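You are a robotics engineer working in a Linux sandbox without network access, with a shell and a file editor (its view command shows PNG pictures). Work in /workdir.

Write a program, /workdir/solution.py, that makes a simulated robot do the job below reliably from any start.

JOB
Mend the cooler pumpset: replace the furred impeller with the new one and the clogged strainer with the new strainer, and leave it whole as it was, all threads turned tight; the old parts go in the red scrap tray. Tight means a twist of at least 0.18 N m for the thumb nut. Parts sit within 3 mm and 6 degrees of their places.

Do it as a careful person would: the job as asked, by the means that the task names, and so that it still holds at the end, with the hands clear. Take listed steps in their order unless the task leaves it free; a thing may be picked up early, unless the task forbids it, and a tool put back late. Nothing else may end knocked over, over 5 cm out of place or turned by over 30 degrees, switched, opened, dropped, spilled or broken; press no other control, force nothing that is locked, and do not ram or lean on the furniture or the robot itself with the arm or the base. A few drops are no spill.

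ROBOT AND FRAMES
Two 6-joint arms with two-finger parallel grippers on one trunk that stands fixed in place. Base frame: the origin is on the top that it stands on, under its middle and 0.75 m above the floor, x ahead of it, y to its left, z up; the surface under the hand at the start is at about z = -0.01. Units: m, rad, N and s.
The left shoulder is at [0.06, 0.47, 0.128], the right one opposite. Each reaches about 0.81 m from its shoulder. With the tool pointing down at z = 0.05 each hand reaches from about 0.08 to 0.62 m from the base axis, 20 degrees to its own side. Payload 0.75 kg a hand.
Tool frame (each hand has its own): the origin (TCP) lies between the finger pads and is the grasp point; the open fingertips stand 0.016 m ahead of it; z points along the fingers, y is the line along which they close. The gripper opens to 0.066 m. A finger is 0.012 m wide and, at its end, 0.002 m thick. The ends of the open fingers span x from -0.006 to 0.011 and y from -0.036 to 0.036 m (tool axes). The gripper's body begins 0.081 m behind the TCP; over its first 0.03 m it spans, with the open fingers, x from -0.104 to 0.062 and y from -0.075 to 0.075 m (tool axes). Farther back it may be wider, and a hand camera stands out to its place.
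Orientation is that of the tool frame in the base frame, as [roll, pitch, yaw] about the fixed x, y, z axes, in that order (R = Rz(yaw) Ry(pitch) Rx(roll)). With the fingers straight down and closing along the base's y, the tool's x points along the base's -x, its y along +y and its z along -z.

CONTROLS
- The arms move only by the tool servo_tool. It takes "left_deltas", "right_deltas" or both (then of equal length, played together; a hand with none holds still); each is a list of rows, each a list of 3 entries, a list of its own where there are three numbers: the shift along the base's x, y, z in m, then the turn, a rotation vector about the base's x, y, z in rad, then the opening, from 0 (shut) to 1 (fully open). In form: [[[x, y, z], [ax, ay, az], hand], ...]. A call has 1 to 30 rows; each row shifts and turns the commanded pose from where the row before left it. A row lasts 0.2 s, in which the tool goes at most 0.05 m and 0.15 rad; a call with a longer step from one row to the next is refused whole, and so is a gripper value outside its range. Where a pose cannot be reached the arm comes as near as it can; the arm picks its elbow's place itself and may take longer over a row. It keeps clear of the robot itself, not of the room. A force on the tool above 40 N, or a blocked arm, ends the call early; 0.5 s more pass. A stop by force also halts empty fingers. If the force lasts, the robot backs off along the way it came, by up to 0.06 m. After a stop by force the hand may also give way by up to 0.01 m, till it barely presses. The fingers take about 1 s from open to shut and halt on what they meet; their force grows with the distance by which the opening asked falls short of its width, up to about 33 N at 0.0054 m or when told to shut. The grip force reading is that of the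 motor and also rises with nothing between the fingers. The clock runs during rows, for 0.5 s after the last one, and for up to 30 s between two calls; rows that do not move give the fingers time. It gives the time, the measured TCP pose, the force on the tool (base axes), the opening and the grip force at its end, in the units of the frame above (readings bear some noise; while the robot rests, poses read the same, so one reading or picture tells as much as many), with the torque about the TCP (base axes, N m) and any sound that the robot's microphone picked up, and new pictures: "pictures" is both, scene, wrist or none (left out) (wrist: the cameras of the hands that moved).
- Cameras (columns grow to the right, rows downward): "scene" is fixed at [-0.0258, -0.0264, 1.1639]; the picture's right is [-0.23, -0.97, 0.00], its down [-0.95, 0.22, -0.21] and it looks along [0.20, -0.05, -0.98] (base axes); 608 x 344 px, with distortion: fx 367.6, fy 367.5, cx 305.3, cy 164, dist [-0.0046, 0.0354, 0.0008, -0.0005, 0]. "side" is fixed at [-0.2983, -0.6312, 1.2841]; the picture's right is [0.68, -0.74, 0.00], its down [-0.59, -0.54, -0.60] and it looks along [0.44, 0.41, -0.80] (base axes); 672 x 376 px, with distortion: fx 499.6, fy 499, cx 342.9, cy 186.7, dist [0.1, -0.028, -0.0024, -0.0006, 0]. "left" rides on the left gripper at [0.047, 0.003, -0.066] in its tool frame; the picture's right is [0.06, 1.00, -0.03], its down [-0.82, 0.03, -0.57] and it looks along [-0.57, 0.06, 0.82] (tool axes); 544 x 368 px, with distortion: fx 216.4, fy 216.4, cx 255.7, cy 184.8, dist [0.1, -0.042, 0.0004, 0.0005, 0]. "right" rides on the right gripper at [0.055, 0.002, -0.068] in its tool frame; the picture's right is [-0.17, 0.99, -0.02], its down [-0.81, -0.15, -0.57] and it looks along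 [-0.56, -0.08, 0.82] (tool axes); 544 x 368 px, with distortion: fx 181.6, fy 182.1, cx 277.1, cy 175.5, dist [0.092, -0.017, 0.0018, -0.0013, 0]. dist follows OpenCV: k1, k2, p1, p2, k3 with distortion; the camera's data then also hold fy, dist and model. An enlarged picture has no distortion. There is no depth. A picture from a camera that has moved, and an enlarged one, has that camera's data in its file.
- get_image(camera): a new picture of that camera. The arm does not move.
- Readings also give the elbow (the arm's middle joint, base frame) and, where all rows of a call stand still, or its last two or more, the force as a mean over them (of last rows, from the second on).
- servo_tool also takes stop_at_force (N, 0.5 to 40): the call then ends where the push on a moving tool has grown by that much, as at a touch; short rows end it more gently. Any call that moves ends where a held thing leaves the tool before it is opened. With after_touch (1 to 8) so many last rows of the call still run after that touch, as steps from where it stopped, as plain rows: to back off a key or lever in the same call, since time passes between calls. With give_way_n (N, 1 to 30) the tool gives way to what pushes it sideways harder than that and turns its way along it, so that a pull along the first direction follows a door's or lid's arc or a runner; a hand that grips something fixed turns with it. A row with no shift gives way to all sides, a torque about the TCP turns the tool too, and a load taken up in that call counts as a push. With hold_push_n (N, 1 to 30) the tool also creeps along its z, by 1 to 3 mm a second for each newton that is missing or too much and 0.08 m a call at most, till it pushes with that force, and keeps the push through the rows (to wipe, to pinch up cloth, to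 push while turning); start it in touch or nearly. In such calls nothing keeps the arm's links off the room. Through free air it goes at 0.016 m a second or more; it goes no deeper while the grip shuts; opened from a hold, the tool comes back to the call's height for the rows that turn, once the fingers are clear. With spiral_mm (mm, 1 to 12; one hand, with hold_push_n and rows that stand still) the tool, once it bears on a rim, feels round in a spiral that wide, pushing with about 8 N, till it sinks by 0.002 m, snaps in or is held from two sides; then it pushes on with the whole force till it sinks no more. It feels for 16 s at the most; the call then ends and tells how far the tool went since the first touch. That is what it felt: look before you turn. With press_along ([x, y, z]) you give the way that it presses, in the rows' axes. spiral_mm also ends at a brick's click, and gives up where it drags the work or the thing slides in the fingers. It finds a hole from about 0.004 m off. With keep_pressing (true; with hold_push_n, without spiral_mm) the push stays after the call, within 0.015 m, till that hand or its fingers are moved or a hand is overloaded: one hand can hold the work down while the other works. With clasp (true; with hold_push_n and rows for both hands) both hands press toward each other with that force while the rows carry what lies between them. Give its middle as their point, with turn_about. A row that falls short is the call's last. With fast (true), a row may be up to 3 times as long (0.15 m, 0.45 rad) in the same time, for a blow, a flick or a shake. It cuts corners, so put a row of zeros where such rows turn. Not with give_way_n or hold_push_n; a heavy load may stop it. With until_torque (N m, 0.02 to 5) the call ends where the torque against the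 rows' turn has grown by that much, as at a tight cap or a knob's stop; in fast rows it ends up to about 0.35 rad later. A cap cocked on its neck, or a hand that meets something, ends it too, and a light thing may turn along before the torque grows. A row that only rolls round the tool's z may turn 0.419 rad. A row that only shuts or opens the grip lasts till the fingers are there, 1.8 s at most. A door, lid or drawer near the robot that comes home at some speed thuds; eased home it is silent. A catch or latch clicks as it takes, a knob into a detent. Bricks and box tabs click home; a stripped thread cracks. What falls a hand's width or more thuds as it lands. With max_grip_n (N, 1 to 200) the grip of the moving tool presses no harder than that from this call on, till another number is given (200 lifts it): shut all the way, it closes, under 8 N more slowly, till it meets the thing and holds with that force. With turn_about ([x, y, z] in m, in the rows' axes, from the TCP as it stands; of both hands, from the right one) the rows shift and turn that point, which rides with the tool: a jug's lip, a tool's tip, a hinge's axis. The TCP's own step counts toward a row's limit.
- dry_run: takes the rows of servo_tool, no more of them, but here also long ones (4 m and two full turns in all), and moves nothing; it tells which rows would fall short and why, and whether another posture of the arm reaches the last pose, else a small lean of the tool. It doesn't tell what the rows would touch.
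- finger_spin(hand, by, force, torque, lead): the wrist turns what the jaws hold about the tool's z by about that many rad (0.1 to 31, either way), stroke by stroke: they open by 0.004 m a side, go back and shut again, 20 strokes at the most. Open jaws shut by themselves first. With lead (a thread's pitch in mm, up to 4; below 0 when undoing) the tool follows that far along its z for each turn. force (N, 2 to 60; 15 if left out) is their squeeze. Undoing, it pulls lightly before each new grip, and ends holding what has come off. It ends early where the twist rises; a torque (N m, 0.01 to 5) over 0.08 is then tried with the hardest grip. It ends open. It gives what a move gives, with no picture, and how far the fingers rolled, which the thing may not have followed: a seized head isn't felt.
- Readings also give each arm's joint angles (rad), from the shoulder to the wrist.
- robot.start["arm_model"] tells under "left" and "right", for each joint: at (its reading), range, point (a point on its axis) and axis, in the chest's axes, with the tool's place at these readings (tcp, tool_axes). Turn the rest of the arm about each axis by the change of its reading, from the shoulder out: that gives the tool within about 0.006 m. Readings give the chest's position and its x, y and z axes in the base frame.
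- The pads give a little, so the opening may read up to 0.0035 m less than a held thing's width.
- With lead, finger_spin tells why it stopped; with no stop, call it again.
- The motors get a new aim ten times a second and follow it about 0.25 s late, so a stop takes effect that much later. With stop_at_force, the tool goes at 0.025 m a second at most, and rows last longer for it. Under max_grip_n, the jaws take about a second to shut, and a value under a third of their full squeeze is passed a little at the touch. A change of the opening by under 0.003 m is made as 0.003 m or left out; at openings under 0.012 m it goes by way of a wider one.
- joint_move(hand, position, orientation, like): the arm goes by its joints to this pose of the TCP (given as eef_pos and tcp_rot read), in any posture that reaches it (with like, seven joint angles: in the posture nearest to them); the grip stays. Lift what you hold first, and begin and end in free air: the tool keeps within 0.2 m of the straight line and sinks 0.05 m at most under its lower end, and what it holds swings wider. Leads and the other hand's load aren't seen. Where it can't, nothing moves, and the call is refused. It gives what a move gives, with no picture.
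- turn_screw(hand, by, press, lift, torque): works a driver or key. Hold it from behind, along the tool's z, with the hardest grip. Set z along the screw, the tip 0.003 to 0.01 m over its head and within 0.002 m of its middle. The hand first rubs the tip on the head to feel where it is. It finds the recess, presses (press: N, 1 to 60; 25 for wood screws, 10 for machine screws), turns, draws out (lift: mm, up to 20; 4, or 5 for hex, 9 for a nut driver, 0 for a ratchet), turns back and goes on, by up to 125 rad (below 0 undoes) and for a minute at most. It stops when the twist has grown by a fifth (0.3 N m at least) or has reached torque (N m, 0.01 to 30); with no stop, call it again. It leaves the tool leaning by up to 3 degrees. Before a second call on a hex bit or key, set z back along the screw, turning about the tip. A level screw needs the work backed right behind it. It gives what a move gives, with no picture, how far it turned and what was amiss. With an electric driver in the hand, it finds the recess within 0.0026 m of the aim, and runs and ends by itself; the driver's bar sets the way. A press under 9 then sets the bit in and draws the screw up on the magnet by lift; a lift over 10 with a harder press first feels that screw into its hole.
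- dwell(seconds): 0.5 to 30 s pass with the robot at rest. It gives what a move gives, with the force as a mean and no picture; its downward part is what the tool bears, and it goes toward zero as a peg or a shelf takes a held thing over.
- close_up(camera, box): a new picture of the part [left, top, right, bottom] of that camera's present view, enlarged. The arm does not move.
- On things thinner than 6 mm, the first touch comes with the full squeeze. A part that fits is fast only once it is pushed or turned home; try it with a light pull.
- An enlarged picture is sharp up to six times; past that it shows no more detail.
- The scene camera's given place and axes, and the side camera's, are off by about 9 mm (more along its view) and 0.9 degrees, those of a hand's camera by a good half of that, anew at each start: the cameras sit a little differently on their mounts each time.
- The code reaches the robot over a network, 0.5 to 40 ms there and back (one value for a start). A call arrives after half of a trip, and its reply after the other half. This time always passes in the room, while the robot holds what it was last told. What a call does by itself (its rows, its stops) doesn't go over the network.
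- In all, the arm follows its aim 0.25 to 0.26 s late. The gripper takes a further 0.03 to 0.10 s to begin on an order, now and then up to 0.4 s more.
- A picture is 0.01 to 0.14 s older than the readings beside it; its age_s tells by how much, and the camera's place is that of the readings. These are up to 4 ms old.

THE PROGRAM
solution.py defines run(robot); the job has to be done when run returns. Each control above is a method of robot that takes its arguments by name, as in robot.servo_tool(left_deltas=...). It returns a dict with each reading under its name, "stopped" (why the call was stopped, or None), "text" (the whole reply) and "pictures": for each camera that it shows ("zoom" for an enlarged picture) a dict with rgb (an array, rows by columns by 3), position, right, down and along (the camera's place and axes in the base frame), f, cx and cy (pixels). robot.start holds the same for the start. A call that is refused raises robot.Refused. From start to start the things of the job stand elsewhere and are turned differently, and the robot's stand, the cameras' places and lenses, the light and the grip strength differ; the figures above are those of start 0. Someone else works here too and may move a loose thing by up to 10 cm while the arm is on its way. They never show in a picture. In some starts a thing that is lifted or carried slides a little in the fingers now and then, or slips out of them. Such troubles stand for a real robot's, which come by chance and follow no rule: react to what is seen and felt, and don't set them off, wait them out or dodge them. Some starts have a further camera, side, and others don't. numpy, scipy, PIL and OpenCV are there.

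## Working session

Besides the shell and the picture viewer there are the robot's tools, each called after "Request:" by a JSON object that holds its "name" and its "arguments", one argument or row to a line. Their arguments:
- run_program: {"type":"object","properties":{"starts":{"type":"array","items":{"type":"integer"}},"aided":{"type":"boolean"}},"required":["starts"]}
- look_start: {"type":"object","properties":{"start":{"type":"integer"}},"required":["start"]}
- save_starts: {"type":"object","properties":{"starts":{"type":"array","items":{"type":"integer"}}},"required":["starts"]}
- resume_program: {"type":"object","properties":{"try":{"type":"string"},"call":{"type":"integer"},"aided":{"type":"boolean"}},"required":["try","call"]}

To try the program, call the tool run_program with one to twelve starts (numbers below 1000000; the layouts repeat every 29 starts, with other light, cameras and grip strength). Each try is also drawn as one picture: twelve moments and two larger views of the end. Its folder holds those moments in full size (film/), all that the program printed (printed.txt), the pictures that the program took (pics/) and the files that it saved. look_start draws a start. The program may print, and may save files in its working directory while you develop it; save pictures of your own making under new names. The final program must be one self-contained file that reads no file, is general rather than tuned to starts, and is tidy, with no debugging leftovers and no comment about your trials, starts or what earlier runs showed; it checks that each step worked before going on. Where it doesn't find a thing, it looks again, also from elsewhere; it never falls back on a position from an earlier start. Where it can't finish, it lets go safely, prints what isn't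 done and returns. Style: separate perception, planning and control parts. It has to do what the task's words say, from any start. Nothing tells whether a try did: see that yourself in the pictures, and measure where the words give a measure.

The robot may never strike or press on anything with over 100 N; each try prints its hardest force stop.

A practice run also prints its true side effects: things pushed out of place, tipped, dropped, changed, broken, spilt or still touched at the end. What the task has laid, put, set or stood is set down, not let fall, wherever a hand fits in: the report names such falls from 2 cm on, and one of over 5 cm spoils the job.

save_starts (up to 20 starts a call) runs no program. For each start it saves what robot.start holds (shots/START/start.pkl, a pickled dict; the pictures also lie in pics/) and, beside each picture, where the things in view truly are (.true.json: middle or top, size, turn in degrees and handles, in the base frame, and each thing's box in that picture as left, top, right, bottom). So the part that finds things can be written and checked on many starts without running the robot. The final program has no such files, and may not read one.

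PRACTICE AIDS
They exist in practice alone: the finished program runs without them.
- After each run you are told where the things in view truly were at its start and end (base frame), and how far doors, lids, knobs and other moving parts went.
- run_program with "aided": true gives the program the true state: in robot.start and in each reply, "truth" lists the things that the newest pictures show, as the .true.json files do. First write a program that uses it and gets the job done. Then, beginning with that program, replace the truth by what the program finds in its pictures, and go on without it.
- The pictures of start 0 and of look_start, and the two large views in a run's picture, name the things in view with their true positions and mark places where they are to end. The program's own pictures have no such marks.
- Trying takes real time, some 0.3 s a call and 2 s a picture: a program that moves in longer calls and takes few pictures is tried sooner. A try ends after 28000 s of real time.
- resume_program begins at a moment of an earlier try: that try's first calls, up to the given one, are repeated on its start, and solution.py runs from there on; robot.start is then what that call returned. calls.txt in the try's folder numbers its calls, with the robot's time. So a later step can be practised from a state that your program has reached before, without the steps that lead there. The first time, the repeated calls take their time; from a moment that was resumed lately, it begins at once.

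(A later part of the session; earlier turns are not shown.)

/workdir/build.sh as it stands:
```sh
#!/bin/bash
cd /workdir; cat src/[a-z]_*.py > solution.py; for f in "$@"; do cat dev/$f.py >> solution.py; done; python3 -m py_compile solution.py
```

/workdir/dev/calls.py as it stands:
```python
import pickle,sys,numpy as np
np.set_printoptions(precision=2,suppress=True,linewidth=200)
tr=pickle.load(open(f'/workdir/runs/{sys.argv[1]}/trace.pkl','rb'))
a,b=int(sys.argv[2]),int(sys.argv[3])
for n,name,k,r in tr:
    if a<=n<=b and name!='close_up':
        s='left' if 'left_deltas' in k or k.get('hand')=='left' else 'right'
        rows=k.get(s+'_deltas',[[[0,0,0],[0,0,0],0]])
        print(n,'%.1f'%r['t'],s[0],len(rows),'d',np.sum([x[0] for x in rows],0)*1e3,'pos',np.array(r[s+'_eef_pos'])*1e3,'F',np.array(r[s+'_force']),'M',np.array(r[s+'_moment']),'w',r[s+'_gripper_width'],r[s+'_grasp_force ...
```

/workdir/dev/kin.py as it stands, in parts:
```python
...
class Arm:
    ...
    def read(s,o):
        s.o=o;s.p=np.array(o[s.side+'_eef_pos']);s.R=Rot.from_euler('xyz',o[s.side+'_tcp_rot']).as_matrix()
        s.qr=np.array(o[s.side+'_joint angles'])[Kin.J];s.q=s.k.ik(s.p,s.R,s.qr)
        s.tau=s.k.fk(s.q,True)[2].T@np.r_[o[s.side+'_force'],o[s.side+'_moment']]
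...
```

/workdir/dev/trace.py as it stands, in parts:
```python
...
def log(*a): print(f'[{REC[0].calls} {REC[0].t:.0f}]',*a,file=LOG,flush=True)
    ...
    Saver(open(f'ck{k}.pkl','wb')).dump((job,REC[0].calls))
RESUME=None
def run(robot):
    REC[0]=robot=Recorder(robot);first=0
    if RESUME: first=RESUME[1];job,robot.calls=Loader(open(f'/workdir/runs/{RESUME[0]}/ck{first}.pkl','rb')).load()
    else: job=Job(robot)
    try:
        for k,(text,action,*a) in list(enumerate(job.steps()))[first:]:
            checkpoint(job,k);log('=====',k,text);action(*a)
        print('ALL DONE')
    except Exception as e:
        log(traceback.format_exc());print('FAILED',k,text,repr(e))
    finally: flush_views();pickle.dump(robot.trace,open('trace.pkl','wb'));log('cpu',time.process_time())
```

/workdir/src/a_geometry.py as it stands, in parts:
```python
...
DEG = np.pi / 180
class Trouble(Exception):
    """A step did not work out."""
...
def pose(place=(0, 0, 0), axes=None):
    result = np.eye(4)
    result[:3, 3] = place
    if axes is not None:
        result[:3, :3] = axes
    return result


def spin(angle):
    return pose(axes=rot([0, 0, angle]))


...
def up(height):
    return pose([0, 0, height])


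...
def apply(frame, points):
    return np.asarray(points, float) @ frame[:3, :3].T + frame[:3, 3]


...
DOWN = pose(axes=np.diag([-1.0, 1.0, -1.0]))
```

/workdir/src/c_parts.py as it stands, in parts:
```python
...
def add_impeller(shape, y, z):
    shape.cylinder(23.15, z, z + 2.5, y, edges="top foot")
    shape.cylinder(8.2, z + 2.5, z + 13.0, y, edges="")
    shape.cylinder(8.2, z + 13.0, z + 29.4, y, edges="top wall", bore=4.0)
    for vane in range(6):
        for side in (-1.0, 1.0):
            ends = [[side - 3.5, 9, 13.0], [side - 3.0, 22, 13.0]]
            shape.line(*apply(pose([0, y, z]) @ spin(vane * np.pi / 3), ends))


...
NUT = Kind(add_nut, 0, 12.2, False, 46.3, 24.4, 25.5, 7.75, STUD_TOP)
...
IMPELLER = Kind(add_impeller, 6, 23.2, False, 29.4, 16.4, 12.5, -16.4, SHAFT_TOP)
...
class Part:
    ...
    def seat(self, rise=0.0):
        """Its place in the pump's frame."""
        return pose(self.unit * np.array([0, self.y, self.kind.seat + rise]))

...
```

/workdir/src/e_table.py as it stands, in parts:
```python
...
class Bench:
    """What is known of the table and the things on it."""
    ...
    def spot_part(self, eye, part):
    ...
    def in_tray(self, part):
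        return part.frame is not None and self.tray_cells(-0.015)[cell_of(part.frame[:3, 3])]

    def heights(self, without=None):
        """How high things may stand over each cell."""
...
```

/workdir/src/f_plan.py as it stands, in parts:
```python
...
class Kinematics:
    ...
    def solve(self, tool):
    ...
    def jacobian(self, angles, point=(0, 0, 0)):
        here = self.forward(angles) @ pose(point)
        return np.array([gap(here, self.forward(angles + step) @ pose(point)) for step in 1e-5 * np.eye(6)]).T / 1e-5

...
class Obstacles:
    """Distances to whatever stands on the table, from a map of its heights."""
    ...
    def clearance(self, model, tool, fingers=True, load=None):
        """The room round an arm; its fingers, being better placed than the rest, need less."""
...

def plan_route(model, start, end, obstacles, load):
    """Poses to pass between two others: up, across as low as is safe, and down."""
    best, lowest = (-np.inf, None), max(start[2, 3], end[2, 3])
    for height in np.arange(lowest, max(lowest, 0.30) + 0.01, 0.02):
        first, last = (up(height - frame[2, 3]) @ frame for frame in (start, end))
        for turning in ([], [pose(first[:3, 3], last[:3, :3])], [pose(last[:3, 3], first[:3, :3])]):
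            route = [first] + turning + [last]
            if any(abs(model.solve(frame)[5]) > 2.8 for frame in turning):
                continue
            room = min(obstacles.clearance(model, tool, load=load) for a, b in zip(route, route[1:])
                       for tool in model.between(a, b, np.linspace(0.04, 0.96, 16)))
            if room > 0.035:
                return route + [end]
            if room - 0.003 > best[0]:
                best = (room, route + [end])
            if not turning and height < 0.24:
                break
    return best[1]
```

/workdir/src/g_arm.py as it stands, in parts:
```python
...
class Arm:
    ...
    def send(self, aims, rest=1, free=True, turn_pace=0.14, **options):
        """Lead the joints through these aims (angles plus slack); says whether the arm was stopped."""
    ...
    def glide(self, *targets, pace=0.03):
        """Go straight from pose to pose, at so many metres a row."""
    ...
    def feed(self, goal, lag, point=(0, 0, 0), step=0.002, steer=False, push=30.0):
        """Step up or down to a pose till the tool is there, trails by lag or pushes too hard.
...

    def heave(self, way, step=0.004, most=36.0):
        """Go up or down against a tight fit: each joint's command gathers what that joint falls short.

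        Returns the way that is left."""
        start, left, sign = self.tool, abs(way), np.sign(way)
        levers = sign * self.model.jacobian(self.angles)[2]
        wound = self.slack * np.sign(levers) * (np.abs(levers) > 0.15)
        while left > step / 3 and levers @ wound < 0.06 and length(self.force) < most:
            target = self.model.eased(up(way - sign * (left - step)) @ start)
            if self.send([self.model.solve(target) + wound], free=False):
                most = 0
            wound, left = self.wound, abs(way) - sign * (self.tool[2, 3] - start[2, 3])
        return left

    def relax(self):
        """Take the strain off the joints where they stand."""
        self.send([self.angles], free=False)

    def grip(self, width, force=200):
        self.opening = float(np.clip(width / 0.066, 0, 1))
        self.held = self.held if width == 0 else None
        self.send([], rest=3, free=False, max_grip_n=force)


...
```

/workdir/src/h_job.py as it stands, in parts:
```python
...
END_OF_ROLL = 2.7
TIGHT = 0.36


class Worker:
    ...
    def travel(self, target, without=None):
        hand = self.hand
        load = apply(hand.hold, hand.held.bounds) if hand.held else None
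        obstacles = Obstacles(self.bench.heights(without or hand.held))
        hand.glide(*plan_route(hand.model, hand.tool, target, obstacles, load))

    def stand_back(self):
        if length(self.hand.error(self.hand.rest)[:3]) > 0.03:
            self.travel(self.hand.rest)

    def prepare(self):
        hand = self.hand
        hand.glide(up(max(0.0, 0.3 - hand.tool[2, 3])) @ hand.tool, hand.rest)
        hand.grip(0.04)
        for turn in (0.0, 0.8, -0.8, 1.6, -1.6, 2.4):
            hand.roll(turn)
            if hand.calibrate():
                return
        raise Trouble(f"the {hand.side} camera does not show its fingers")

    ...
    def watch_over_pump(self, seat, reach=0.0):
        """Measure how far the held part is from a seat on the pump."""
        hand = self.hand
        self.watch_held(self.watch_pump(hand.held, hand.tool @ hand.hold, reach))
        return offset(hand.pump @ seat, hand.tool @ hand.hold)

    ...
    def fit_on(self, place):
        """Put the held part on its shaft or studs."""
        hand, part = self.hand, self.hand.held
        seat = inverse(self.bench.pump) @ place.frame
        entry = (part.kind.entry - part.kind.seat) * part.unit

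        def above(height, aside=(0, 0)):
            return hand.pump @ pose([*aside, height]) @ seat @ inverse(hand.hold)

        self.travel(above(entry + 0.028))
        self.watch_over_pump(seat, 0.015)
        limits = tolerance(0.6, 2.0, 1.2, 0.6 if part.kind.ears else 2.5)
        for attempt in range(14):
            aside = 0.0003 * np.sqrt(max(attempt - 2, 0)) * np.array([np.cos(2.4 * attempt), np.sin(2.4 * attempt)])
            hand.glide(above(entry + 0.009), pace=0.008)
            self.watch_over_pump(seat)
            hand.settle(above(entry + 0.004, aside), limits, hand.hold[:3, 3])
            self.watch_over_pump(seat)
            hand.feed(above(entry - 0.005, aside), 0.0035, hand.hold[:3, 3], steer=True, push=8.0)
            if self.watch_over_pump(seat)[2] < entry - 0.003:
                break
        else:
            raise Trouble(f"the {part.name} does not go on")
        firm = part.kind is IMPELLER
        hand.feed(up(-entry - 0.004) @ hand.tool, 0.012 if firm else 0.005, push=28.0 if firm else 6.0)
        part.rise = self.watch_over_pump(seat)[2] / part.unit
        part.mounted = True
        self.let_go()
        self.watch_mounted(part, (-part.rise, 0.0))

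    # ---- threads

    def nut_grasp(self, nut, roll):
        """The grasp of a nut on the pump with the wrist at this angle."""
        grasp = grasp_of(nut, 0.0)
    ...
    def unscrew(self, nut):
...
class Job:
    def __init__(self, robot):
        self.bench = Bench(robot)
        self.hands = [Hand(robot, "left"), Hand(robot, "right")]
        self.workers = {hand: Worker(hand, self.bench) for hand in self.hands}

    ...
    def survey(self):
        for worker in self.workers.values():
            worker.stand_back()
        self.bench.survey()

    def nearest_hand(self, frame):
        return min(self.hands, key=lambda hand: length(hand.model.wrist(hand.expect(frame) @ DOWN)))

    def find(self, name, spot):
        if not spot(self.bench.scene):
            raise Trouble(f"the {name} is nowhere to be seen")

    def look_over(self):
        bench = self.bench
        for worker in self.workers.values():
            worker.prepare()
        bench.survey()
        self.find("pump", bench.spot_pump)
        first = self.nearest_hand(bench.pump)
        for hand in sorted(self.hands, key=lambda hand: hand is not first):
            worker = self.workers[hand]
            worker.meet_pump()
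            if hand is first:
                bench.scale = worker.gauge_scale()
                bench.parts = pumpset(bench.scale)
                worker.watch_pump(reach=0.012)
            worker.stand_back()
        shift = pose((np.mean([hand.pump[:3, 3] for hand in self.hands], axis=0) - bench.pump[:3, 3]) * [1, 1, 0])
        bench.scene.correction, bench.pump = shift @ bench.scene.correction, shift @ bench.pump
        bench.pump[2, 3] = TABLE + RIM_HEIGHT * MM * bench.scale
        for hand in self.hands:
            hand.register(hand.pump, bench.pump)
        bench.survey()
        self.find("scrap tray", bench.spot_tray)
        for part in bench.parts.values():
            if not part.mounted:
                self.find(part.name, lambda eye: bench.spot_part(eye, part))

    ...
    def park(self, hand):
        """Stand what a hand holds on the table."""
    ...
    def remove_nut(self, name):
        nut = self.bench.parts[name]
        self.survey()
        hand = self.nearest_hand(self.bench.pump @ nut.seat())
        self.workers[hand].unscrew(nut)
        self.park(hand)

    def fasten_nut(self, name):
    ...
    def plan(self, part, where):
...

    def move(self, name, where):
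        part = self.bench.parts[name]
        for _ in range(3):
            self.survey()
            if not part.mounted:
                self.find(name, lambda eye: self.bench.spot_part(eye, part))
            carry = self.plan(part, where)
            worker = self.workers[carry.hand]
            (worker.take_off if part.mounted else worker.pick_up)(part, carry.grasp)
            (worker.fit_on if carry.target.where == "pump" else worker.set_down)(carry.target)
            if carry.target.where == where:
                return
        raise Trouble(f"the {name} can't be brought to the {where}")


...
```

Request:
{"name": "resume_program", "arguments": {
  "try": "013_start6",
  "call": 296
}}

```text
start 6: the program ran to its end; ended at 498 s after 54 calls; force stops 0; side effects: none; picture: runs/014_start6/film.png
truly, at the start (base frame, m): new impeller middle [0.236, -0.241, 0.014], turned 133.0 degrees; pump cover middle [0.275, -0.035, 0.147], turned -87.0 degrees; new strainer middle [0.352, -0.273, 0.016], turned -48.0 degrees; thumb nut middle [0.272, 0.02, 0.172], turned -87.0 degrees; thumb nut middle [0.279, -0.089, 0.172], turned -87.0 degrees; clogged strainer middle [0.275, -0.035, 0.16], turned -87.0 degrees; red scrap tray top [0.406, 0.256, 0.002], turned -109.0 degrees; cooler pumpset leaflet middle [0.585, -0.234, 0.129], turned -82.0 degrees; peg block middle [0.254, -0.371, 0.012], turned -52.0 degrees; red scrap tray middle [0.406, 0.256, 0.013], turned -109.0 degrees
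truly, at the end (base frame, m): new impeller middle [0.181, -0.237, 0.014], turned 133.0 degrees; pump cover middle [0.003, -0.182, 0.007], turned -89.0 degrees; new strainer middle [0.352, -0.273, 0.016], turned -48.0 degrees; thumb nut middle [0.209, 0.151, 0.023], turned -125.0 degrees; thumb nut middle [0.143, -0.168, 0.023], turned 3.0 degrees; furred impeller middle [0.398, 0.319, 0.018], turned -156.0 degrees; clogged strainer middle [0.411, 0.237, 0.02], turned 33.0 degrees; red scrap tray top [0.406, 0.256, 0.002], turned -109.0 degrees; peg block middle [0.254, -0.371, 0.012], turned -52.0 degrees; cooler pumpset leaflet middle [0.585, -0.234, 0.129], turned -82.0 degrees; red scrap tray middle [0.406, 0.256, 0.013], turned -109.0 degrees
FAILED 6 fit the new impeller Trouble('the new impeller is not where it was')
```

```bash
cd /workdir; cat > lg.sh <<'E'
#!/bin/bash
# lg.sh RUN [from step] [to step]
sed -n "/===== ${2:-0} /,/===== ${3:-99} /p" /workdir/runs/$1/log.txt | grep -v '^ ' | tr -s ' ' | cut -c1-${W:-170}
E
chmod +x lg.sh; ./lg.sh 014_start6 5; python3 dev/calls.py 014_start6 309 326 q
```

```text
[296 0] ===== 5 scrap the furred impeller
[300 434] plan furred impeller left cost 0.6 slant 12 to tray [0.4 0.32] yaw -3
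[304 444] watch_mounted 0.81 0.88 rise 0.65 [-0.18 -0.17 -0. -0.06 0.19 2.31] tool [ 4.79 3.83 70.56] [-5.8 -9.29] w 0.0326
[306 446] watch_mounted 0.80 0.79 rise 1.20 [-0.42 -0.34 0. 0.32 0.31 2.15] tool [ 0.39 2.89 56.14] [-5.78 -9.82] w 0.0326
[311 451] close_on 15.8 of 18.1 hold [-2.14 0.64 32.74] [11.67 -0.63]
[312 452] feed left 23.7 F [-10.2 20.7 -13.7] err [ 0. 0. 23.66 -0.02 -0.05 0.07]
[318 458] heave left -5.0 F [-3.6 7.3 -9.5] wound [ -0.73 -10.34 -12.51 2.2 5.25 -1.11]
[320 459] watch_held 0.75 hold [-2.68 0.02 33.77] [10.81 -0.16] rel [ 0.07 -0.66 39.73] tilt [0.33 0.99] yaw 1.6
[326 468] watch_held 0.74 hold [-2.58 0.09 34.29] [10.55 -0.35] 
[337 479] feed left 15.0 F [ 3.6 -1.4 12.9] err [ 0.13 0.06 -14.96 0.26 0.04 0.08]
[341 483] watch_standing 0.84 [-0.68 0.94 -0.33 1.47 -0.08 -0.43] map [398.29 324.53 -3.33]
[341 483] ===== 6 fit the new impeller
[345 488] spot_part new impeller True 0.83 [ 231.38 -238.97 -0.53]
[345 488] plan new impeller right cost 0.0 slant 0 to pump [ 0.27 -0.03] yaw 3
[348 497] watch_standing 0.81 [-7.43 0.49 -4. -0.34 0.45 -0.39] map [ 223.56 -242.23 -4.5 ]
[350 498] Traceback (most recent call last):
<run_path>.Trouble: the new impeller is not where it was

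[350 498] cpu 6.150576027
309 448.7 l 2 d [-3.01 -1.2  -0.29] pos [274.9 -33.1 155.8] F [ 3.2 -6.6 -3.8] M [-0.31 -0.06  0.03] w 0.0326 0.1 q [1.103, 0.592, 0.96, 0.176, 1.443, 2.29]
310 449.6 l 2 d [  0.14  -1.26 -11.61] pos [274.9 -32.9 155.7] F [-1.   2.1 -2.5] M [-0.24 -0.26  0.08] w 0.0326 0.1 q [1.105, 0.592, 0.96, 0.175, 1.443, 2.292]
311 451.0 l 3 d [0. 0. 0.] pos [275.1 -33.  155.7] F [-0.9  1.3 -0.3] M [-0.11 -0.16  0.03] w 0.0158 32.8 q [1.105, 0.592, 0.96, 0.175, 1.443, 2.292]
312 451.9 l 2 d [ 0.7  -0.36  3.96] pos [275.1 -33.  155.7] F [-10.2  20.7 -13.7] M [-0.52 -0.17  0.08] w 0.0158 32.5 q [1.103, 0.593, 0.956, 0.175, 1.447, 2.293]
313 452.9 l 2 d [-0.55  0.55 14.15] pos [275.  -32.6 156.2] F [ -7.   13.  -15.7] M [-0.5  -0.09  0.09] w 0.0158 33.2 q [1.105, 0.593, 0.951, 0.169, 1.454, 2.297]
314 453.8 l 2 d [-0.   -0.2   4.02] pos [274.8 -32.3 160. ] F [ -9.8  19.2 -26.4] M [-0.46 -0.17  0.08] w 0.0158 32.8 q [1.105, 0.593, 0.939, 0.169, 1.466, 2.297]
315 454.8 l 2 d [ 0.2  -0.49  4.05] pos [274.8 -32.6 166. ] F [ -9.8  21.4 -23.1] M [-0.35 -0.35  0.05] w 0.0158 33.1 q [1.105, 0.593, 0.918, 0.171, 1.484, 2.297]
316 455.7 l 2 d [ 0.2  -0.22  4.03] pos [274.8 -32.9 172.2] F [ -2.8   7.4 -11.1] M [ 0.01 -0.16  0.03] w 0.0158 33.1 q [1.103, 0.593, 0.899, 0.176, 1.499, 2.299]
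317 456.7 l 2 d [0.2  0.05 4.  ] pos [275.6 -34.4 177.8] F [-2.2  5.  -8.2] M [-0.29 -0.23  0.03] w 0.0158 32.9 q [1.101, 0.593, 0.883, 0.182, 1.504, 2.306]
318 457.6 l 2 d [-0.58  1.56  3.92] pos [275.3 -32.7 184.4] F [-3.6  7.3 -9.5] M [-0.36 -0.1   0.07] w 0.0158 33.1 q [1.101, 0.593, 0.86, 0.178, 1.532, 2.307]
319 458.8 l 3 d [ 0.73 -1.54 -7.55] pos [275.6 -32.4 195.2] F [-11.7  24.2 -10.4] M [-0.3  -0.19  0.03] w 0.0158 32.9 q [1.101, 0.604, 0.805, 0.176, 1.58, 2.314]
321 464.2 l 22 d [125.38 344.55 -53.49] pos [399.6 310.4 149.4] F [ 2.  -1.8  5.8] M [ 0.07  0.38 -0.02] w 0.0156 32.6 q [0.384, 0.187, 1.607, 0.105, 1.511, 0.375]
323 466.3 l 5 d [  2.68   6.68 -43.75] pos [401.8 317.1 106.1] F [ 3.5 -2.4  6.9] M [0.16 0.29 0.02] w 0.0156 32.8 q [0.374, 0.229, 1.698, 0.089, 1.382, 0.298]
325 468.1 l 4 d [  0.82   0.19 -29.64] pos [403.9 316.7  75.6] F [ 3.3 -1.7  6.2] M [ 0.16  0.32 -0.04] w 0.0156 33.1 q [0.37, 0.272, 1.744, 0.096, 1.293, 0.333]
```

```bash
cd /workdir && cat > dev/ed.py <<'E'
class F:
    def __init__(s,n):
        import glob
        s.p=n if '/' in n else glob.glob(f'/workdir/src/{n}_*.py')[0];s.s=open(s.p).read()
    def __enter__(s): return s
    def __exit__(s,t,*a):
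        if t is None: open(s.p,'w').write(s.s)
    def rep(s,a,b):
        assert a in s.s,a
        s.s=s.s.replace(a,b)
    def cut(s,a,b,new):
        i=s.s.index(a);j=s.s.index(b,i+1) if b else len(s.s);s.s=s.s[:i]+new+s.s[j:]
E
PYTHONPATH=dev python3 - <<'E'
from ed import F
with F('c') as f: f.rep('spin(vane * np.pi / 3)','spin((60 * vane + 2) * DEG)')
with F('g') as f:
    f.cut('    def heave(','    def relax(','''    def heave(self, way, step=0.004, most=36.0):
        """Go up or down against a tight fit, with shoulder and elbow sharing the work.

        Each joint's command gathers what that joint falls short. Returns the way that is left."""
        start, height, sign, done = self.angles, self.tool[2, 3], np.sign(way), 0.0
        slopes = self.model.jacobian(start)
        demands = np.vstack([slopes[:3], 0.01 * slopes[3:], slopes[2] * [0, 1, -1, 0, 0, 0]])
        rates = np.linalg.lstsq(demands, sign * np.eye(7)[2], rcond=None)[0]
        wound = np.clip(0.04 * rates, -self.slack, self.slack)
        while done < abs(way) - step / 3 and sign * slopes[2] @ wound < 0.06:
            stopped = self.send([start + (done + step) * rates + wound], free=False)
            wound, done = self.wound, sign * (self.tool[2, 3] - height)
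            if stopped or -sign * self.force[2] > most:
                break
        return abs(way) - done

''')
with F('f') as f:
    f.rep('def plan_route(','''def lookouts(hand, obstacles):
    """Poses from which a hand's camera overlooks the table."""
    shoulder = hand.model.shoulder
    for radius, swing in ((0.40, 40), (0.32, 75), (0.46, 62), (0.46, 20), (0.28, 10)):
        place = apply(pose(shoulder) @ spin(-np.sign(shoulder[1]) * swing * DEG), [radius, 0, 0.27 - shoulder[2]])
        for roll in (-2.3, -0.8, 0.8, 2.3):
            tool = pose(place) @ DOWN
            tool = tool @ spin(roll - hand.model.solve(tool)[5])
            if obstacles.clearance(hand.model, tool) > 0.04:
                yield tool


def plan_route(''')
with F('h') as f:
    f.rep('''        firm = part.kind is IMPELLER
        hand.feed(up(-entry - 0.004) @ hand.tool, 0.012 if firm else 0.005, push=28.0 if firm else 6.0)
        part.rise = self.watch_over_pump(seat)[2] / part.unit
        part.mounted = True
''','''        part.mounted = True
        hand.feed(up(-entry - 0.004) @ hand.tool, 0.005, push=6.0)
        part.rise = self.watch_over_pump(seat)[2] / part.unit
        if part.kind is IMPELLER or (part.kind.ears and part.rise > SEATED):
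            hand.heave(-part.rise * part.unit - 0.012, 0.003, 33.0 if part.kind is IMPELLER else 15.0)
            hand.relax()
            part.rise = self.watch_over_pump(seat)[2] / part.unit
''')
    f.rep('TIGHT = 0.36\n','TIGHT = 0.36\nSEATED = 1.8\n')
    f.rep('''    def prepare(self):''','''    def withdraw(self):
        """Get clear after a mishap; what is loose in the fingers stays in them."""
        hand = self.hand
        hand.relax()
        if hand.held is None or hand.held.mounted:
            hand.grip(hand.width + 0.008 * (hand.opening == 0))
        if hand.tool[2, 3] < hand.rest[2, 3] - 0.05:
            hand.glide(up(0.04) @ hand.tool, pace=0.008)

    def prepare(self):''')
    f.cut('    def find(self','    def look_over','''    def find(self, name, spot):
        """Look for a thing from above and, failing that, with the hands' cameras."""
        if spot(self.bench.scene):
            return
        for hand in reversed(self.hands):
            found = False
            for tool in lookouts(hand, Obstacles(self.bench.heights())):
                self.workers[hand].travel(tool)
                found = spot(hand)
                if found:
                    break
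            self.survey()
            if found or spot(self.bench.scene):
                return
        raise Trouble(f"the {name} is nowhere to be seen")

''')
    f.rep('''        self.survey()
        hand = self.nearest_hand(self.bench.pump @ nut.seat())
        self.workers[hand].unscrew(nut)
        self.park(hand)
''','''        if nut.mounted:
            self.survey()
            hand = self.nearest_hand(self.bench.pump @ nut.seat())
            self.workers[hand].unscrew(nut)
            self.park(hand)
''')
    f.rep('''        nut = self.bench.parts[name]
        hand = self.nearest_hand(self.bench.pump @ nut.seat())
        for other''','''        nut = self.bench.parts[name]
        self.move(name, "pump")
        hand = self.nearest_hand(self.bench.pump @ nut.seat())
        for other''')
    f.cut('    def move(self',None,'''    def is_at(self, part, where):
        if where == "pump":
            return part.mounted and (part.kind is NUT or part.rise < SEATED)
        return not part.mounted and (where == "table" or self.bench.in_tray(part))

    def move(self, name, where):
        part = self.bench.parts[name]
        for _ in range(4):
            if where != "tray" and self.is_at(part, where):
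                return
            self.survey()
            if not part.mounted:
                self.find(name, lambda eye: self.bench.spot_part(eye, part))
            if self.is_at(part, where):
                return
            carry = self.plan(part, where)
            worker = self.workers[carry.hand]
            (worker.take_off if part.mounted else worker.pick_up)(part, carry.grasp)
            (worker.fit_on if carry.target.where == "pump" else worker.set_down)(carry.target)
        raise Trouble(f"the {name} can't be brought to the {where}")

    def recover(self):
        """Empty the hands and stand back."""
        for hand, worker in self.workers.items():
            worker.withdraw()
            if hand.held:
                self.park(hand)
            worker.stand_back()

    def attempt(self, text, action, *arguments):
        """Do a step, trying again after a mishap; says whether it got done."""
        for _ in range(6):
            try:
                action(*arguments)
                return True
            except self.mishaps as trouble:
                print(f"Trying to {text}: {trouble}.")
            for _ in range(3):
                try:
                    self.recover()
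                    break
                except self.mishaps as trouble:
                    print(f"Trying to get clear: {trouble}.")
        return False


def run(robot):
    job = Job(robot)
    steps = job.steps()
    while steps and job.attempt(*steps[0]):
        steps.pop(0)
    print("Not done: " + "; ".join(step[0] for step in steps) + "." if steps else "The pumpset is mended.")
''')
    f.rep('''        self.bench = Bench(robot)
''','''        self.mishaps = (Trouble, robot.Refused)
        self.bench = Bench(robot)
''')
with F('dev/trace.py') as f:
    f.rep("action(*a)\n        print('ALL DONE')","\n            if not job.attempt(text,action,*a): print('GAVE UP',k);break\n        else: print('ALL DONE')")
    f.rep("RESUME=None\n","""NT=[0]
def ti(s,m):
    Exception.__init__(s,m);log('!! TROUBLE',m,[f.name for f in traceback.extract_stack() if f.name!='w'][-6:-1]);NT[0]+=1
    if NT[0]>MAXT: raise RuntimeError('too many troubles')
Trouble.__init__=ti
MAXT=5
RESUME=None
""")
E
./build.sh debug trace
```

```text
(no output)
```

Request:
{"name": "run_program", "arguments": {
  "starts": [33,3,6,1]
}}

```text
start 33: the program ran to its end; ended at 1282 s after 895 calls; force stops 3, the hardest at 40 N; side effects: none; picture: runs/015_start33/film.png
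truly, at the start (base frame, m): new impeller middle [0.177, -0.091, 0.012], turned -132.0 degrees; pump cover middle [0.289, -0.069, 0.144], turned -86.0 degrees; new strainer middle [0.1, -0.269, 0.014], turned -107.0 degrees; thumb nut middle [0.285, -0.015, 0.17], turned 90.0 degrees; thumb nut middle [0.293, -0.123, 0.168], turned -86.0 degrees; clogged strainer middle [0.289, -0.069, 0.157], turned -86.0 degrees; red scrap tray top [0.37, 0.226, 0.0], turned -118.0 degrees; cooler pumpset leaflet middle [0.583, -0.198, 0.119], turned -70.0 degrees; peg block middle [0.324, -0.446, 0.019], turned -117.0 degrees; red scrap tray middle [0.37, 0.226, 0.011], turned -118.0 degrees
truly, at the end (base frame, m): new impeller middle [0.289, -0.069, 0.132], turned -144.0 degrees; pump cover middle [0.288, -0.07, 0.144], turned -86.0 degrees; new strainer middle [0.288, -0.07, 0.157], turned 94.0 degrees; thumb nut middle [0.285, -0.015, 0.168], turned 117.0 degrees; thumb nut middle [0.293, -0.123, 0.168], turned -170.0 degrees; furred impeller middle [0.387, 0.169, 0.016], turned 146.0 degrees; clogged strainer middle [0.369, 0.249, 0.018], turned -155.0 degrees; red scrap tray top [0.37, 0.226, 0.0], turned -118.0 degrees; red scrap tray middle [0.37, 0.226, 0.011], turned -118.0 degrees; cooler pumpset leaflet middle [0.583, -0.198, 0.119], turned -70.0 degrees
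Trying to scrap the furred impeller: the furred impeller does not come off.
Trying to scrap the furred impeller: the left arm was stopped on its way.
Trying to scrap the furred impeller: the furred impeller is not where it was.
Trying to turn the right nut tight: the right nut slipped from the fingers.
Trying to put the left nut on: the left nut is not where it was.
FAILED 12 turn the left nut tight RuntimeError('too many troubles')

start 3: the program ran to its end; ended at 1108 s after 832 calls; force stops 3, the hardest at 40 N; side effects: none; picture: runs/015_start3/film.png
truly, at the start (base frame, m): new impeller middle [0.085, -0.213, 0.006], turned 70.0 degrees; pump cover middle [0.227, -0.025, 0.128], turned -85.0 degrees; new strainer middle [0.287, -0.231, 0.008], turned -51.0 degrees; thumb nut middle [0.222, 0.025, 0.15], turned -85.0 degrees; thumb nut middle [0.231, -0.075, 0.15], turned -85.0 degrees; clogged strainer middle [0.227, -0.025, 0.14], turned -85.0 degrees; red scrap tray top [0.268, 0.305, -0.005], turned -43.0 degrees; cooler pumpset leaflet middle [0.556, -0.135, 0.118], turned -80.0 degrees; red scrap tray middle [0.268, 0.305, 0.007], turned -43.0 degrees; peg block middle [0.269, -0.414, 0.004], turned -62.0 degrees
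truly, at the end (base frame, m): new impeller middle [0.227, -0.025, 0.117], turned -145.0 degrees; pump cover middle [0.226, -0.025, 0.128], turned -84.0 degrees; new strainer middle [0.226, -0.025, 0.14], turned -84.0 degrees; thumb nut middle [0.222, 0.025, 0.15], turned -71.0 degrees; thumb nut middle [0.231, -0.075, 0.15], turned -32.0 degrees; furred impeller middle [0.258, 0.356, 0.01], turned -81.0 degrees; clogged strainer middle [0.274, 0.286, 0.012], turned 177.0 degrees; red scrap tray top [0.269, 0.305, -0.005], turned -43.0 degrees; peg block middle [0.269, -0.414, 0.004], turned -62.0 degrees; red scrap tray middle [0.269, 0.305, 0.007], turned -43.0 degrees
Trying to turn the right nut tight: the right nut slipped from the fingers.
ALL DONE

start 6: the program ran to its end; ended at 1108 s after 813 calls; force stops 3, the hardest at 53 N; side effects: none; picture: runs/015_start6/film.png
truly, at the start (base frame, m): new impeller middle [0.236, -0.241, 0.014], turned 133.0 degrees; pump cover middle [0.275, -0.035, 0.147], turned -87.0 degrees; new strainer middle [0.352, -0.273, 0.016], turned -48.0 degrees; thumb nut middle [0.272, 0.02, 0.172], turned -87.0 degrees; thumb nut middle [0.279, -0.089, 0.172], turned -87.0 degrees; clogged strainer middle [0.275, -0.035, 0.16], turned -87.0 degrees; red scrap tray top [0.406, 0.256, 0.002], turned -109.0 degrees; cooler pumpset leaflet middle [0.585, -0.234, 0.129], turned -82.0 degrees; peg block middle [0.254, -0.371, 0.012], turned -52.0 degrees; red scrap tray middle [0.406, 0.256, 0.013], turned -109.0 degrees
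truly, at the end (base frame, m): new impeller middle [0.275, -0.035, 0.135], turned -25.0 degrees; pump cover middle [0.276, -0.034, 0.147], turned -86.0 degrees; new strainer middle [0.276, -0.034, 0.161], turned 93.0 degrees; thumb nut middle [0.272, 0.02, 0.172], turned -121.0 degrees; thumb nut middle [0.279, -0.089, 0.172], turned -123.0 degrees; furred impeller middle [0.394, 0.312, 0.018], turned -62.0 degrees; clogged strainer middle [0.412, 0.235, 0.02], turned 33.0 degrees; red scrap tray top [0.407, 0.256, 0.002], turned -109.0 degrees; peg block middle [0.254, -0.371, 0.012], turned -52.0 degrees; red scrap tray middle [0.407, 0.256, 0.013], turned -109.0 degrees
ALL DONE

start 1: the program ran to its end; ended at 1314 s after 940 calls; force stops 1, the hardest at 40 N; side effects: none; picture: runs/015_start1/film.png
truly, at the start (base frame, m): new impeller middle [0.251, -0.337, 0.008], turned 153.0 degrees; pump cover middle [0.338, -0.091, 0.126], turned -85.0 degrees; new strainer middle [0.457, -0.371, 0.01], turned 160.0 degrees; thumb nut middle [0.333, -0.043, 0.147], turned -85.0 degrees; thumb nut middle [0.342, -0.139, 0.149], turned -44.0 degrees; clogged strainer middle [0.338, -0.091, 0.137], turned -85.0 degrees; red scrap tray top [0.197, 0.176, -0.002], turned -86.0 degrees; peg block middle [0.303, -0.511, 0.015], turned -117.0 degrees
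truly, at the end (base frame, m): new impeller middle [0.338, -0.091, 0.115], turned 35.0 degrees; pump cover middle [0.338, -0.092, 0.126], turned -85.0 degrees; new strainer middle [0.338, -0.092, 0.137], turned -85.0 degrees; thumb nut middle [0.333, -0.043, 0.147], turned -102.0 degrees; thumb nut middle [0.342, -0.139, 0.147], turned -165.0 degrees; furred impeller middle [0.227, 0.232, 0.012], turned -174.0 degrees; clogged strainer middle [0.192, 0.158, 0.014], turned -46.0 degrees; red scrap tray top [0.197, 0.176, -0.002], turned -86.0 degrees; peg block middle [0.303, -0.511, 0.015], turned -117.0 degrees; red scrap tray middle [0.197, 0.176, 0.009], turned -86.0 degrees
Trying to turn the right nut tight: the right nut slipped from the fingers.
Trying to turn the right nut tight: the right nut slipped from the fingers.
Trying to turn the right nut tight: the right arm was stopped on its way.
Trying to turn the right nut tight: the right nut slipped from the fingers.
ALL DONE
```

```bash
cd /workdir; W=150 ./lg.sh 015_start3 9 11
```

```text
[571 714] ===== 9 put the right nut on
[575 720] spot_part right nut True 0.80 [ 181.07 -189.25 -5.68]
[575 720] plan right nut right cost 0.0 slant 0 to pump [ 0.24 -0.07] yaw 6
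[579 730] watch_standing 0.76 [-1.31 -1.06 2.14 0.03 -0.45 -0.01] map [ 183.43 -193.41 -3.57]
[581 732] watch_standing 0.57 [ 1.35 -1.02 -1.33 -0.19 -0.35 -0.05] map [ 183.59 -193.5 -4.79]
[584 735] close_on 23.3 of 24.5 hold [-0.04 0.24 46.46] [ 0.08 -0.09]
[586 736] watch_held 0.57 hold [ 1.41 0.33 46.36] [ 0.12 -0.66] 
[589 744] watch_held 0.66 0.69 hold [ 1.18 0.55 47.25] [-0.08 -1.13] rel [ 6.84 0.47 31.89] tilt [0.42 0.54] yaw 0.0
[591 746] watch_held 0.66 0.67 hold [ 1.1 0.49 47.27] [-0.03 -1.05] rel [ 0.24 -1.01 20.76] tilt [0.17 0.29] yaw 0.0
[593 747] watch_held 0.65 0.57 hold [ 1.23 0.55 47.22] [-0.16 -1.15] rel [-1.01 0.24 15.8 ] tilt [ 0.09 -0.21] yaw 0.0
[596 750] feed left 7.4 F [2.4 4.3 5.4] err [ 0.56 0.31 -7.4 -0.32 -0.01 -0.06]
[597 750] watch_held 0.65 0.60 hold [ 1.25 0.4 47.23] [-0.14 -0.95] rel [-0.68 0.47 14.55] tilt [-0.05 -0.12] yaw 0.0
[599 751] watch_held 0.66 0.64 hold [ 1.18 0.43 47.21] [-0.07 -0.98] rel [ 0.46 -1.44 20.22] tilt [0.25 0.17] yaw 0.0
[605 756] watch_held 0.65 0.63 hold [ 1.2 0.39 47.28] [-0.15 -0.94] rel [-0.45 0.27 16.78] tilt [1.02 0.78] yaw 0.0
[607 758] feed left -2.4 F [ 7.6 16.5 3.6] err [-0.89 -0.58 2.37 0.97 -0.32 0. ]
[608 758] watch_held 0.64 0.68 hold [ 1.43 1.05 47.4 ] [-0.37 -1.96] rel [-0.13 0.67 4.49] tilt [ 0.55 -0.08] yaw 0.0
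[611 761] feed left 16.0 F [ 4.1 10.4 15.4] err [ 0. 0.1 -16.02 -0.26 0.2 0.01]
[612 761] watch_held 0.65 0.70 hold [ 1.55 0.88 47.42] [-0.57 -1.64] rel [-0.11 0.64 4.4 ] tilt [ 0.57 -0.01] yaw 0.0
[616 765] watch_mounted 0.65 0.63 rise 4.25 [ 0.02 0.52 -0. 0.04 0.55 0.01] tool [ 1.46 0.03 78.9 ] [ 0.08 -1.89] w 0.0334
[616 765] ===== 10 turn the right nut tight
[620 774] watch_mounted 0.64 0.69 rise 7.38 [ 1.03 0.63 -0. 0.06 0.56 -0.03] tool [-0.25 -0.95 90.43] [-0.75 -0.55] w 0.0334
[622 776] watch_mounted 0.60 0.70 rise 6.69 [ 1. 0.71 -0. 0.32 0.34 0.03] tool [-2.73 1.32 71.04] [-0.04 0.08] w 0.0334
[625 779] roll -2.699 cmd -2.704 twist -0.03 False
[631 786] close_on 24.0 of 24.5 hold [-2.32 -1.68 46.15] [0.73 0.26]
[633 788] feed left 7.9 F [ 3. 8.7 10.7] err [ 0. 0. -7.9 -0.09 -0.07 -0. ]
[634 792] roll 2.191 cmd 2.202 twist 0.09 False
[635 792] watch_mounted 0.69 0.77 rise 3.77 [-0.09 0.7 0. 0.6 0.07 -0. ] tool [-0.54 1.5 47.62] [0.99 0.22] w 0.024
[637 797] roll -2.695 cmd -2.698 twist -0.03 False
[640 800] close_on 24.0 of 24.5 hold [ 1.18 0.5 45.58] [ 0.15 -0.19]
[641 804] roll 2.197 cmd 2.202 twist 0.09 False
[642 804] watch_mounted 0.69 0.76 rise 2.97 [ 0.51 0.57 -0. 0.66 0.13 -0.01] tool [-0.24 0.9 46.28] [-0.53 0.45] w 0.024
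[644 809] roll -2.690 cmd -2.697 twist -0.06 False
[647 813] close_on 24.0 of 24.5 hold [ 1.31 -0.03 45.39] [-0.42 -0.01]
[648 816] roll 2.189 cmd 2.199 twist 0.07 False
[649 816] watch_mounted 0.69 0.77 rise 2.26 [ 0.27 0.53 -0. 0.52 0.11 -0.01] tool [ 0.04 0.39 46.69] [-0.24 -0.21] w 0.024
[651 821] roll -2.697 cmd -2.701 twist -0.05 False
[655 826] close_on 24.0 of 24.5 hold [ 0.66 0.19 45.28] [-0.54 0.03]
[656 829] roll 2.190 cmd 2.201 twist 0.07 False
[657 829] watch_mounted 0.70 0.75 rise 1.44 [ 0.45 0.56 0. 0.6 0.06 -0.01] tool [-0.23 1.11 46.9 ] [-0.59 -0.18] w 0.024
[659 834] roll -2.697 cmd -2.699 twist -0.02 False
[661 837] close_on 24.0 of 24.5 hold [-0.33 0.27 47.55] [-0.64 -0.2 ]
[662 840] roll 2.195 cmd 2.200 twist 0.07 False
[663 840] watch_mounted 0.70 0.77 rise 0.85 [ 0.35 0.59 0. 0.56 -0.04 -0. ] tool [-0.23 1.5 48.27] [-0.86 -0.23] w 0.024
[665 845] roll -2.694 cmd -2.700 twist -0.03 False
[668 849] close_on 24.2 of 24.5 hold [-0.33 0.27 46.93] [ 0.24 -0.19]
[669 852] roll 2.190 cmd 2.201 twist 0.07 False
[670 852] watch_mounted 0.71 0.68 rise 0.06 [ 0.23 0.6 0. 0.54 -0. -0.01] tool [-0.01 0.31 47.59] [-0.13 0.24] w 0.0242
[672 857] roll -2.698 cmd -2.699 twist -0.04 False
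[675 861] close_on 24.0 of 24.5 hold [-0.23 0.57 46.57] [ 0.12 -0.12]
[676 866] !! servo_tool ['stopped in row 13 (right hand): the torque grew by the amount asked; the commanded pose is now the measured one']
[676 866] roll 1.771 cmd 1.771 twist 0.03 True
[677 866] watch_mounted 0.71 0.75 rise -0.48 [0.13 0.11 0. 0.16 0.32 0. ] tool [-11.11 10.3 48.5 ] [-1.24 1.71] w 0.0163
[679 868] roll 1.765 cmd 1.801 twist 0.32 False
[680 869] roll 1.809 cmd 1.831 twist 0.16 False
[681 870] roll 1.845 cmd 1.861 twist 0.14 False
[682 871] roll 1.868 cmd 1.891 twist 0.17 False
[683 872] roll 1.898 cmd 1.921 twist 0.23 False
[684 874] roll 1.922 cmd 1.951 twist 0.31 False
[685 875] roll 1.954 cmd 1.981 twist 0.29 False
[686 876] !! servo_tool ['stopped in row 3 (right hand): the held thing left the tool; the commanded pose is now the measured one']
[686 876] !! TROUBLE the right nut slipped from the fingers ['fasten_nut', 'screw_down', 'tighten', 'roll', 'send']
[696 903] watch_mounted 0.63 0.78 rise 2.44 [ 1. 0.15 -0. -0.4 0.39 -0. ] tool [-1.46 -1.71 85.82] [ 0.93 -0.79] w 0.0341
[698 904] watch_mounted 0.61 0.75 rise 1.77 [ 0.96 -0.01 0. -0.63 0.3 -0.03] tool [-0.99 0.06 73.4 ] [0.27 0.12] w 0.0341
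[700 906] roll -2.694 cmd -2.702 twist -0.03 False
[704 912] close_on 24.0 of 24.5 hold [ 0.21 -1.86 45.05] [-0.42 0.39]
[705 916] roll 2.186 cmd 2.198 twist 0.09 False
[706 916] watch_mounted 0.69 0.67 rise -0.15 [ 0.12 0.67 0. 0.56 0.14 -0.04] tool [-0.18 0.84 47.06] [ 0.17 -0.1 ] w 0.024
[708 921] roll -2.693 cmd -2.701 twist 0.01 False
[711 925] close_on 24.0 of 24.5 hold [ 0.16 0.57 44.87] [-0.21 0.07]
[712 932] roll 2.181 cmd 2.194 twist 0.11 False
[713 932] watch_mounted 0.71 0.70 rise -0.25 [ 0.21 0.51 0. 0.47 0.06 -0.02] tool [-0.51 1.88 45.61] [-0.54 0.48] w 0.024
[715 936] roll -2.693 cmd -2.704 twist 0.02 False
[718 940] close_on 24.0 of 24.5 hold [-0.04 0.27 43.78] [-0.08 0.07]
[719 946] !! servo_tool ['stopped in row 14 (right hand): the torque grew by the amount asked; the commanded pose is now the measured one']
[719 946] roll 1.978 cmd 1.978 twist -0.18 True
[720 946] watch_mounted 0.80 0.76 rise -0.59 [ 0.67 0.06 0. -0.05 0.3 0.06] tool [-7.15 10.54 46.73] [-0.88 1.99] w 0.0191
[722 948] roll 1.966 cmd 2.008 twist 0.26 False
[723 950] roll 1.991 cmd 2.038 twist 0.42 False
[726 954] ===== 11 put the left nut on
```

```bash
cd /workdir && grep -h '!!' runs/015_start*/log.txt | grep -v 'torque against\|twist' | cut -c1-190
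```

```text
[356 493]    !! servo_tool ['stopped in row 2 (left hand): the force on the tool passed its limit at 40 N (the readings are from after the stop); the commanded pose is now the measured one']
[655 865]    !! servo_tool ['stopped in row 14 (right hand): the torque grew by the amount asked; the commanded pose is now the measured one']
[657 866]    !! servo_tool ['stopped in row 2 (right hand): the held thing left the tool; the commanded pose is now the measured one']
[657 866] !! TROUBLE the right nut slipped from the fingers ['fasten_nut', 'screw_down', 'tighten', 'grip', 'send']
[694 940]    !! servo_tool ['stopped in row 14 (right hand): the torque grew by the amount asked; the commanded pose is now the measured one']
[697 943]    !! servo_tool ['stopped in row 3 (right hand): the held thing left the tool; the commanded pose is now the measured one']
[697 943] !! TROUBLE the right nut slipped from the fingers ['fasten_nut', 'screw_down', 'tighten', 'roll', 'send']
[715 980]    !! servo_tool ['stopped in row 5 (right hand): the torque grew by the amount asked; the commanded pose is now the measured one']
[723 990]    !! servo_tool ['stopped in row 6 (right hand): the torque grew by the amount asked; the commanded pose is now the measured one']
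[727 995] !! TROUBLE the right arm was stopped on its way ['fasten_nut', 'screw_down', 'grip_nut', 'settle', 'glide']
[747 1040]    !! servo_tool ['stopped in row 14 (right hand): the torque grew by the amount asked; the commanded pose is now the measured one']
[753 1046]    !! servo_tool ['stopped in row 3 (right hand): the held thing left the tool; the commanded pose is now the measured one']
[753 1046] !! TROUBLE the right nut slipped from the fingers ['fasten_nut', 'screw_down', 'tighten', 'roll', 'send']
[771 1082]    !! servo_tool ['stopped in row 5 (right hand): the torque grew by the amount asked; the commanded pose is now the measured one']
[779 1093]    !! servo_tool ['stopped in row 8 (right hand): the torque grew by the amount asked; the commanded pose is now the measured one']
[312 443]    !! servo_tool ['stopped in row 2 (left hand): the force on the tool passed its limit at 40 N (the readings are from after the stop); the commanded pose is now the measured one']
[323 454]    !! servo_tool ['stopped in row 2 (left hand): the force on the tool passed its limit at 40 N (the readings are from after the stop); the commanded pose is now the measured one']
[445 583]    !! servo_tool ['stopped in row 2 (right hand): the force on the tool passed its limit at 40 N (the readings are from after the stop); the commanded pose is now the measured one'
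[676 866]    !! servo_tool ['stopped in row 13 (right hand): the torque grew by the amount asked; the commanded pose is now the measured one']
[686 876]    !! servo_tool ['stopped in row 3 (right hand): the held thing left the tool; the commanded pose is now the measured one']
[686 876] !! TROUBLE the right nut slipped from the fingers ['fasten_nut', 'screw_down', 'tighten', 'roll', 'send']
[719 946]    !! servo_tool ['stopped in row 14 (right hand): the torque grew by the amount asked; the commanded pose is now the measured one']
[325 482]    !! servo_tool ['stopped in row 2 (left hand): the force on the tool passed its limit at 40 N (the readings are from after the stop); the commanded pose is now the measured one']
[338 494]    !! servo_tool ['stopped in row 2 (left hand): the force on the tool passed its limit at 40 N (the readings are from after the stop); the commanded pose is now the measured one']
[349 505]    !! servo_tool ['stopped in row 2 (left hand): the force on the tool passed its limit at 40 N (the readings are from after the stop); the commanded pose is now the measured one']
[350 506] !! TROUBLE the furred impeller does not come off ['run', 'attempt', 'move', 'take_off', 'draw_off']
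[378 550]    !! servo_tool ['left hand out of reach, approached as far as the arm can: row 21 (row 21: joint 5 at its end (1 is at the shoulder); short by 0.019 m and 0.105 rad)']
[378 550] !! TROUBLE the left arm was stopped on its way ['attempt', 'move', 'set_down', 'travel', 'glide']
[408 598] !! TROUBLE the furred impeller is not where it was ['run', 'attempt', 'move', 'pick_up', 'watch_standing']
[721 1009]    !! servo_tool ['stopped in row 13 (right hand): the torque grew by the amount asked; the commanded pose is now the measured one']
[734 1023]    !! servo_tool ['stopped in row 2 (right hand): the held thing left the tool; the commanded pose is now the measured one']
[734 1023] !! TROUBLE the right nut slipped from the fingers ['fasten_nut', 'screw_down', 'tighten', 'roll', 'send']
[753 1065]    !! servo_tool ['stopped in row 14 (right hand): the torque grew by the amount asked; the commanded pose is now the measured one']
[770 1092] !! TROUBLE the left nut is not where it was ['run', 'attempt', 'move', 'pick_up', 'watch_standing']
[887 1274]    !! servo_tool ['stopped in row 13 (right hand): the torque grew by the amount asked; the commanded pose is now the measured one']
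[895 1282]    !! servo_tool ['stopped in row 3 (right hand): the held thing left the tool; the commanded pose is now the measured one']
[895 1282] !! TROUBLE the left nut slipped from the fingers ['fasten_nut', 'screw_down', 'tighten', 'roll', 'send']
[357 500]    !! servo_tool ['stopped in row 2 (left hand): the force on the tool passed its limit at 40 N (the readings are from after the stop); the commanded pose is now the measured one']
[723 964]    !! servo_tool ['stopped in row 14 (left hand): the torque grew by the amount asked; the commanded pose is now the measured one']
[726 968]    !! servo_tool ['stopped in row 7 (left hand): the force on the tool passed its limit at 40 N (the readings are from after the stop); the commanded pose is now the measured one']
[775 1052]    !! servo_tool ['stopped in row 13 (left hand): the torque grew by the amount asked; the commanded pose is now the measured one']
[778 1056]    !! servo_tool ['stopped in row 7 (left hand): the force on the tool passed its limit at 53 N (the readings are from after the stop); the commanded pose is now the measured one'
[794 1085]    !! servo_tool ['stopped in row 4 (left hand): the torque grew by the amount asked; the commanded pose is now the measured one']
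```

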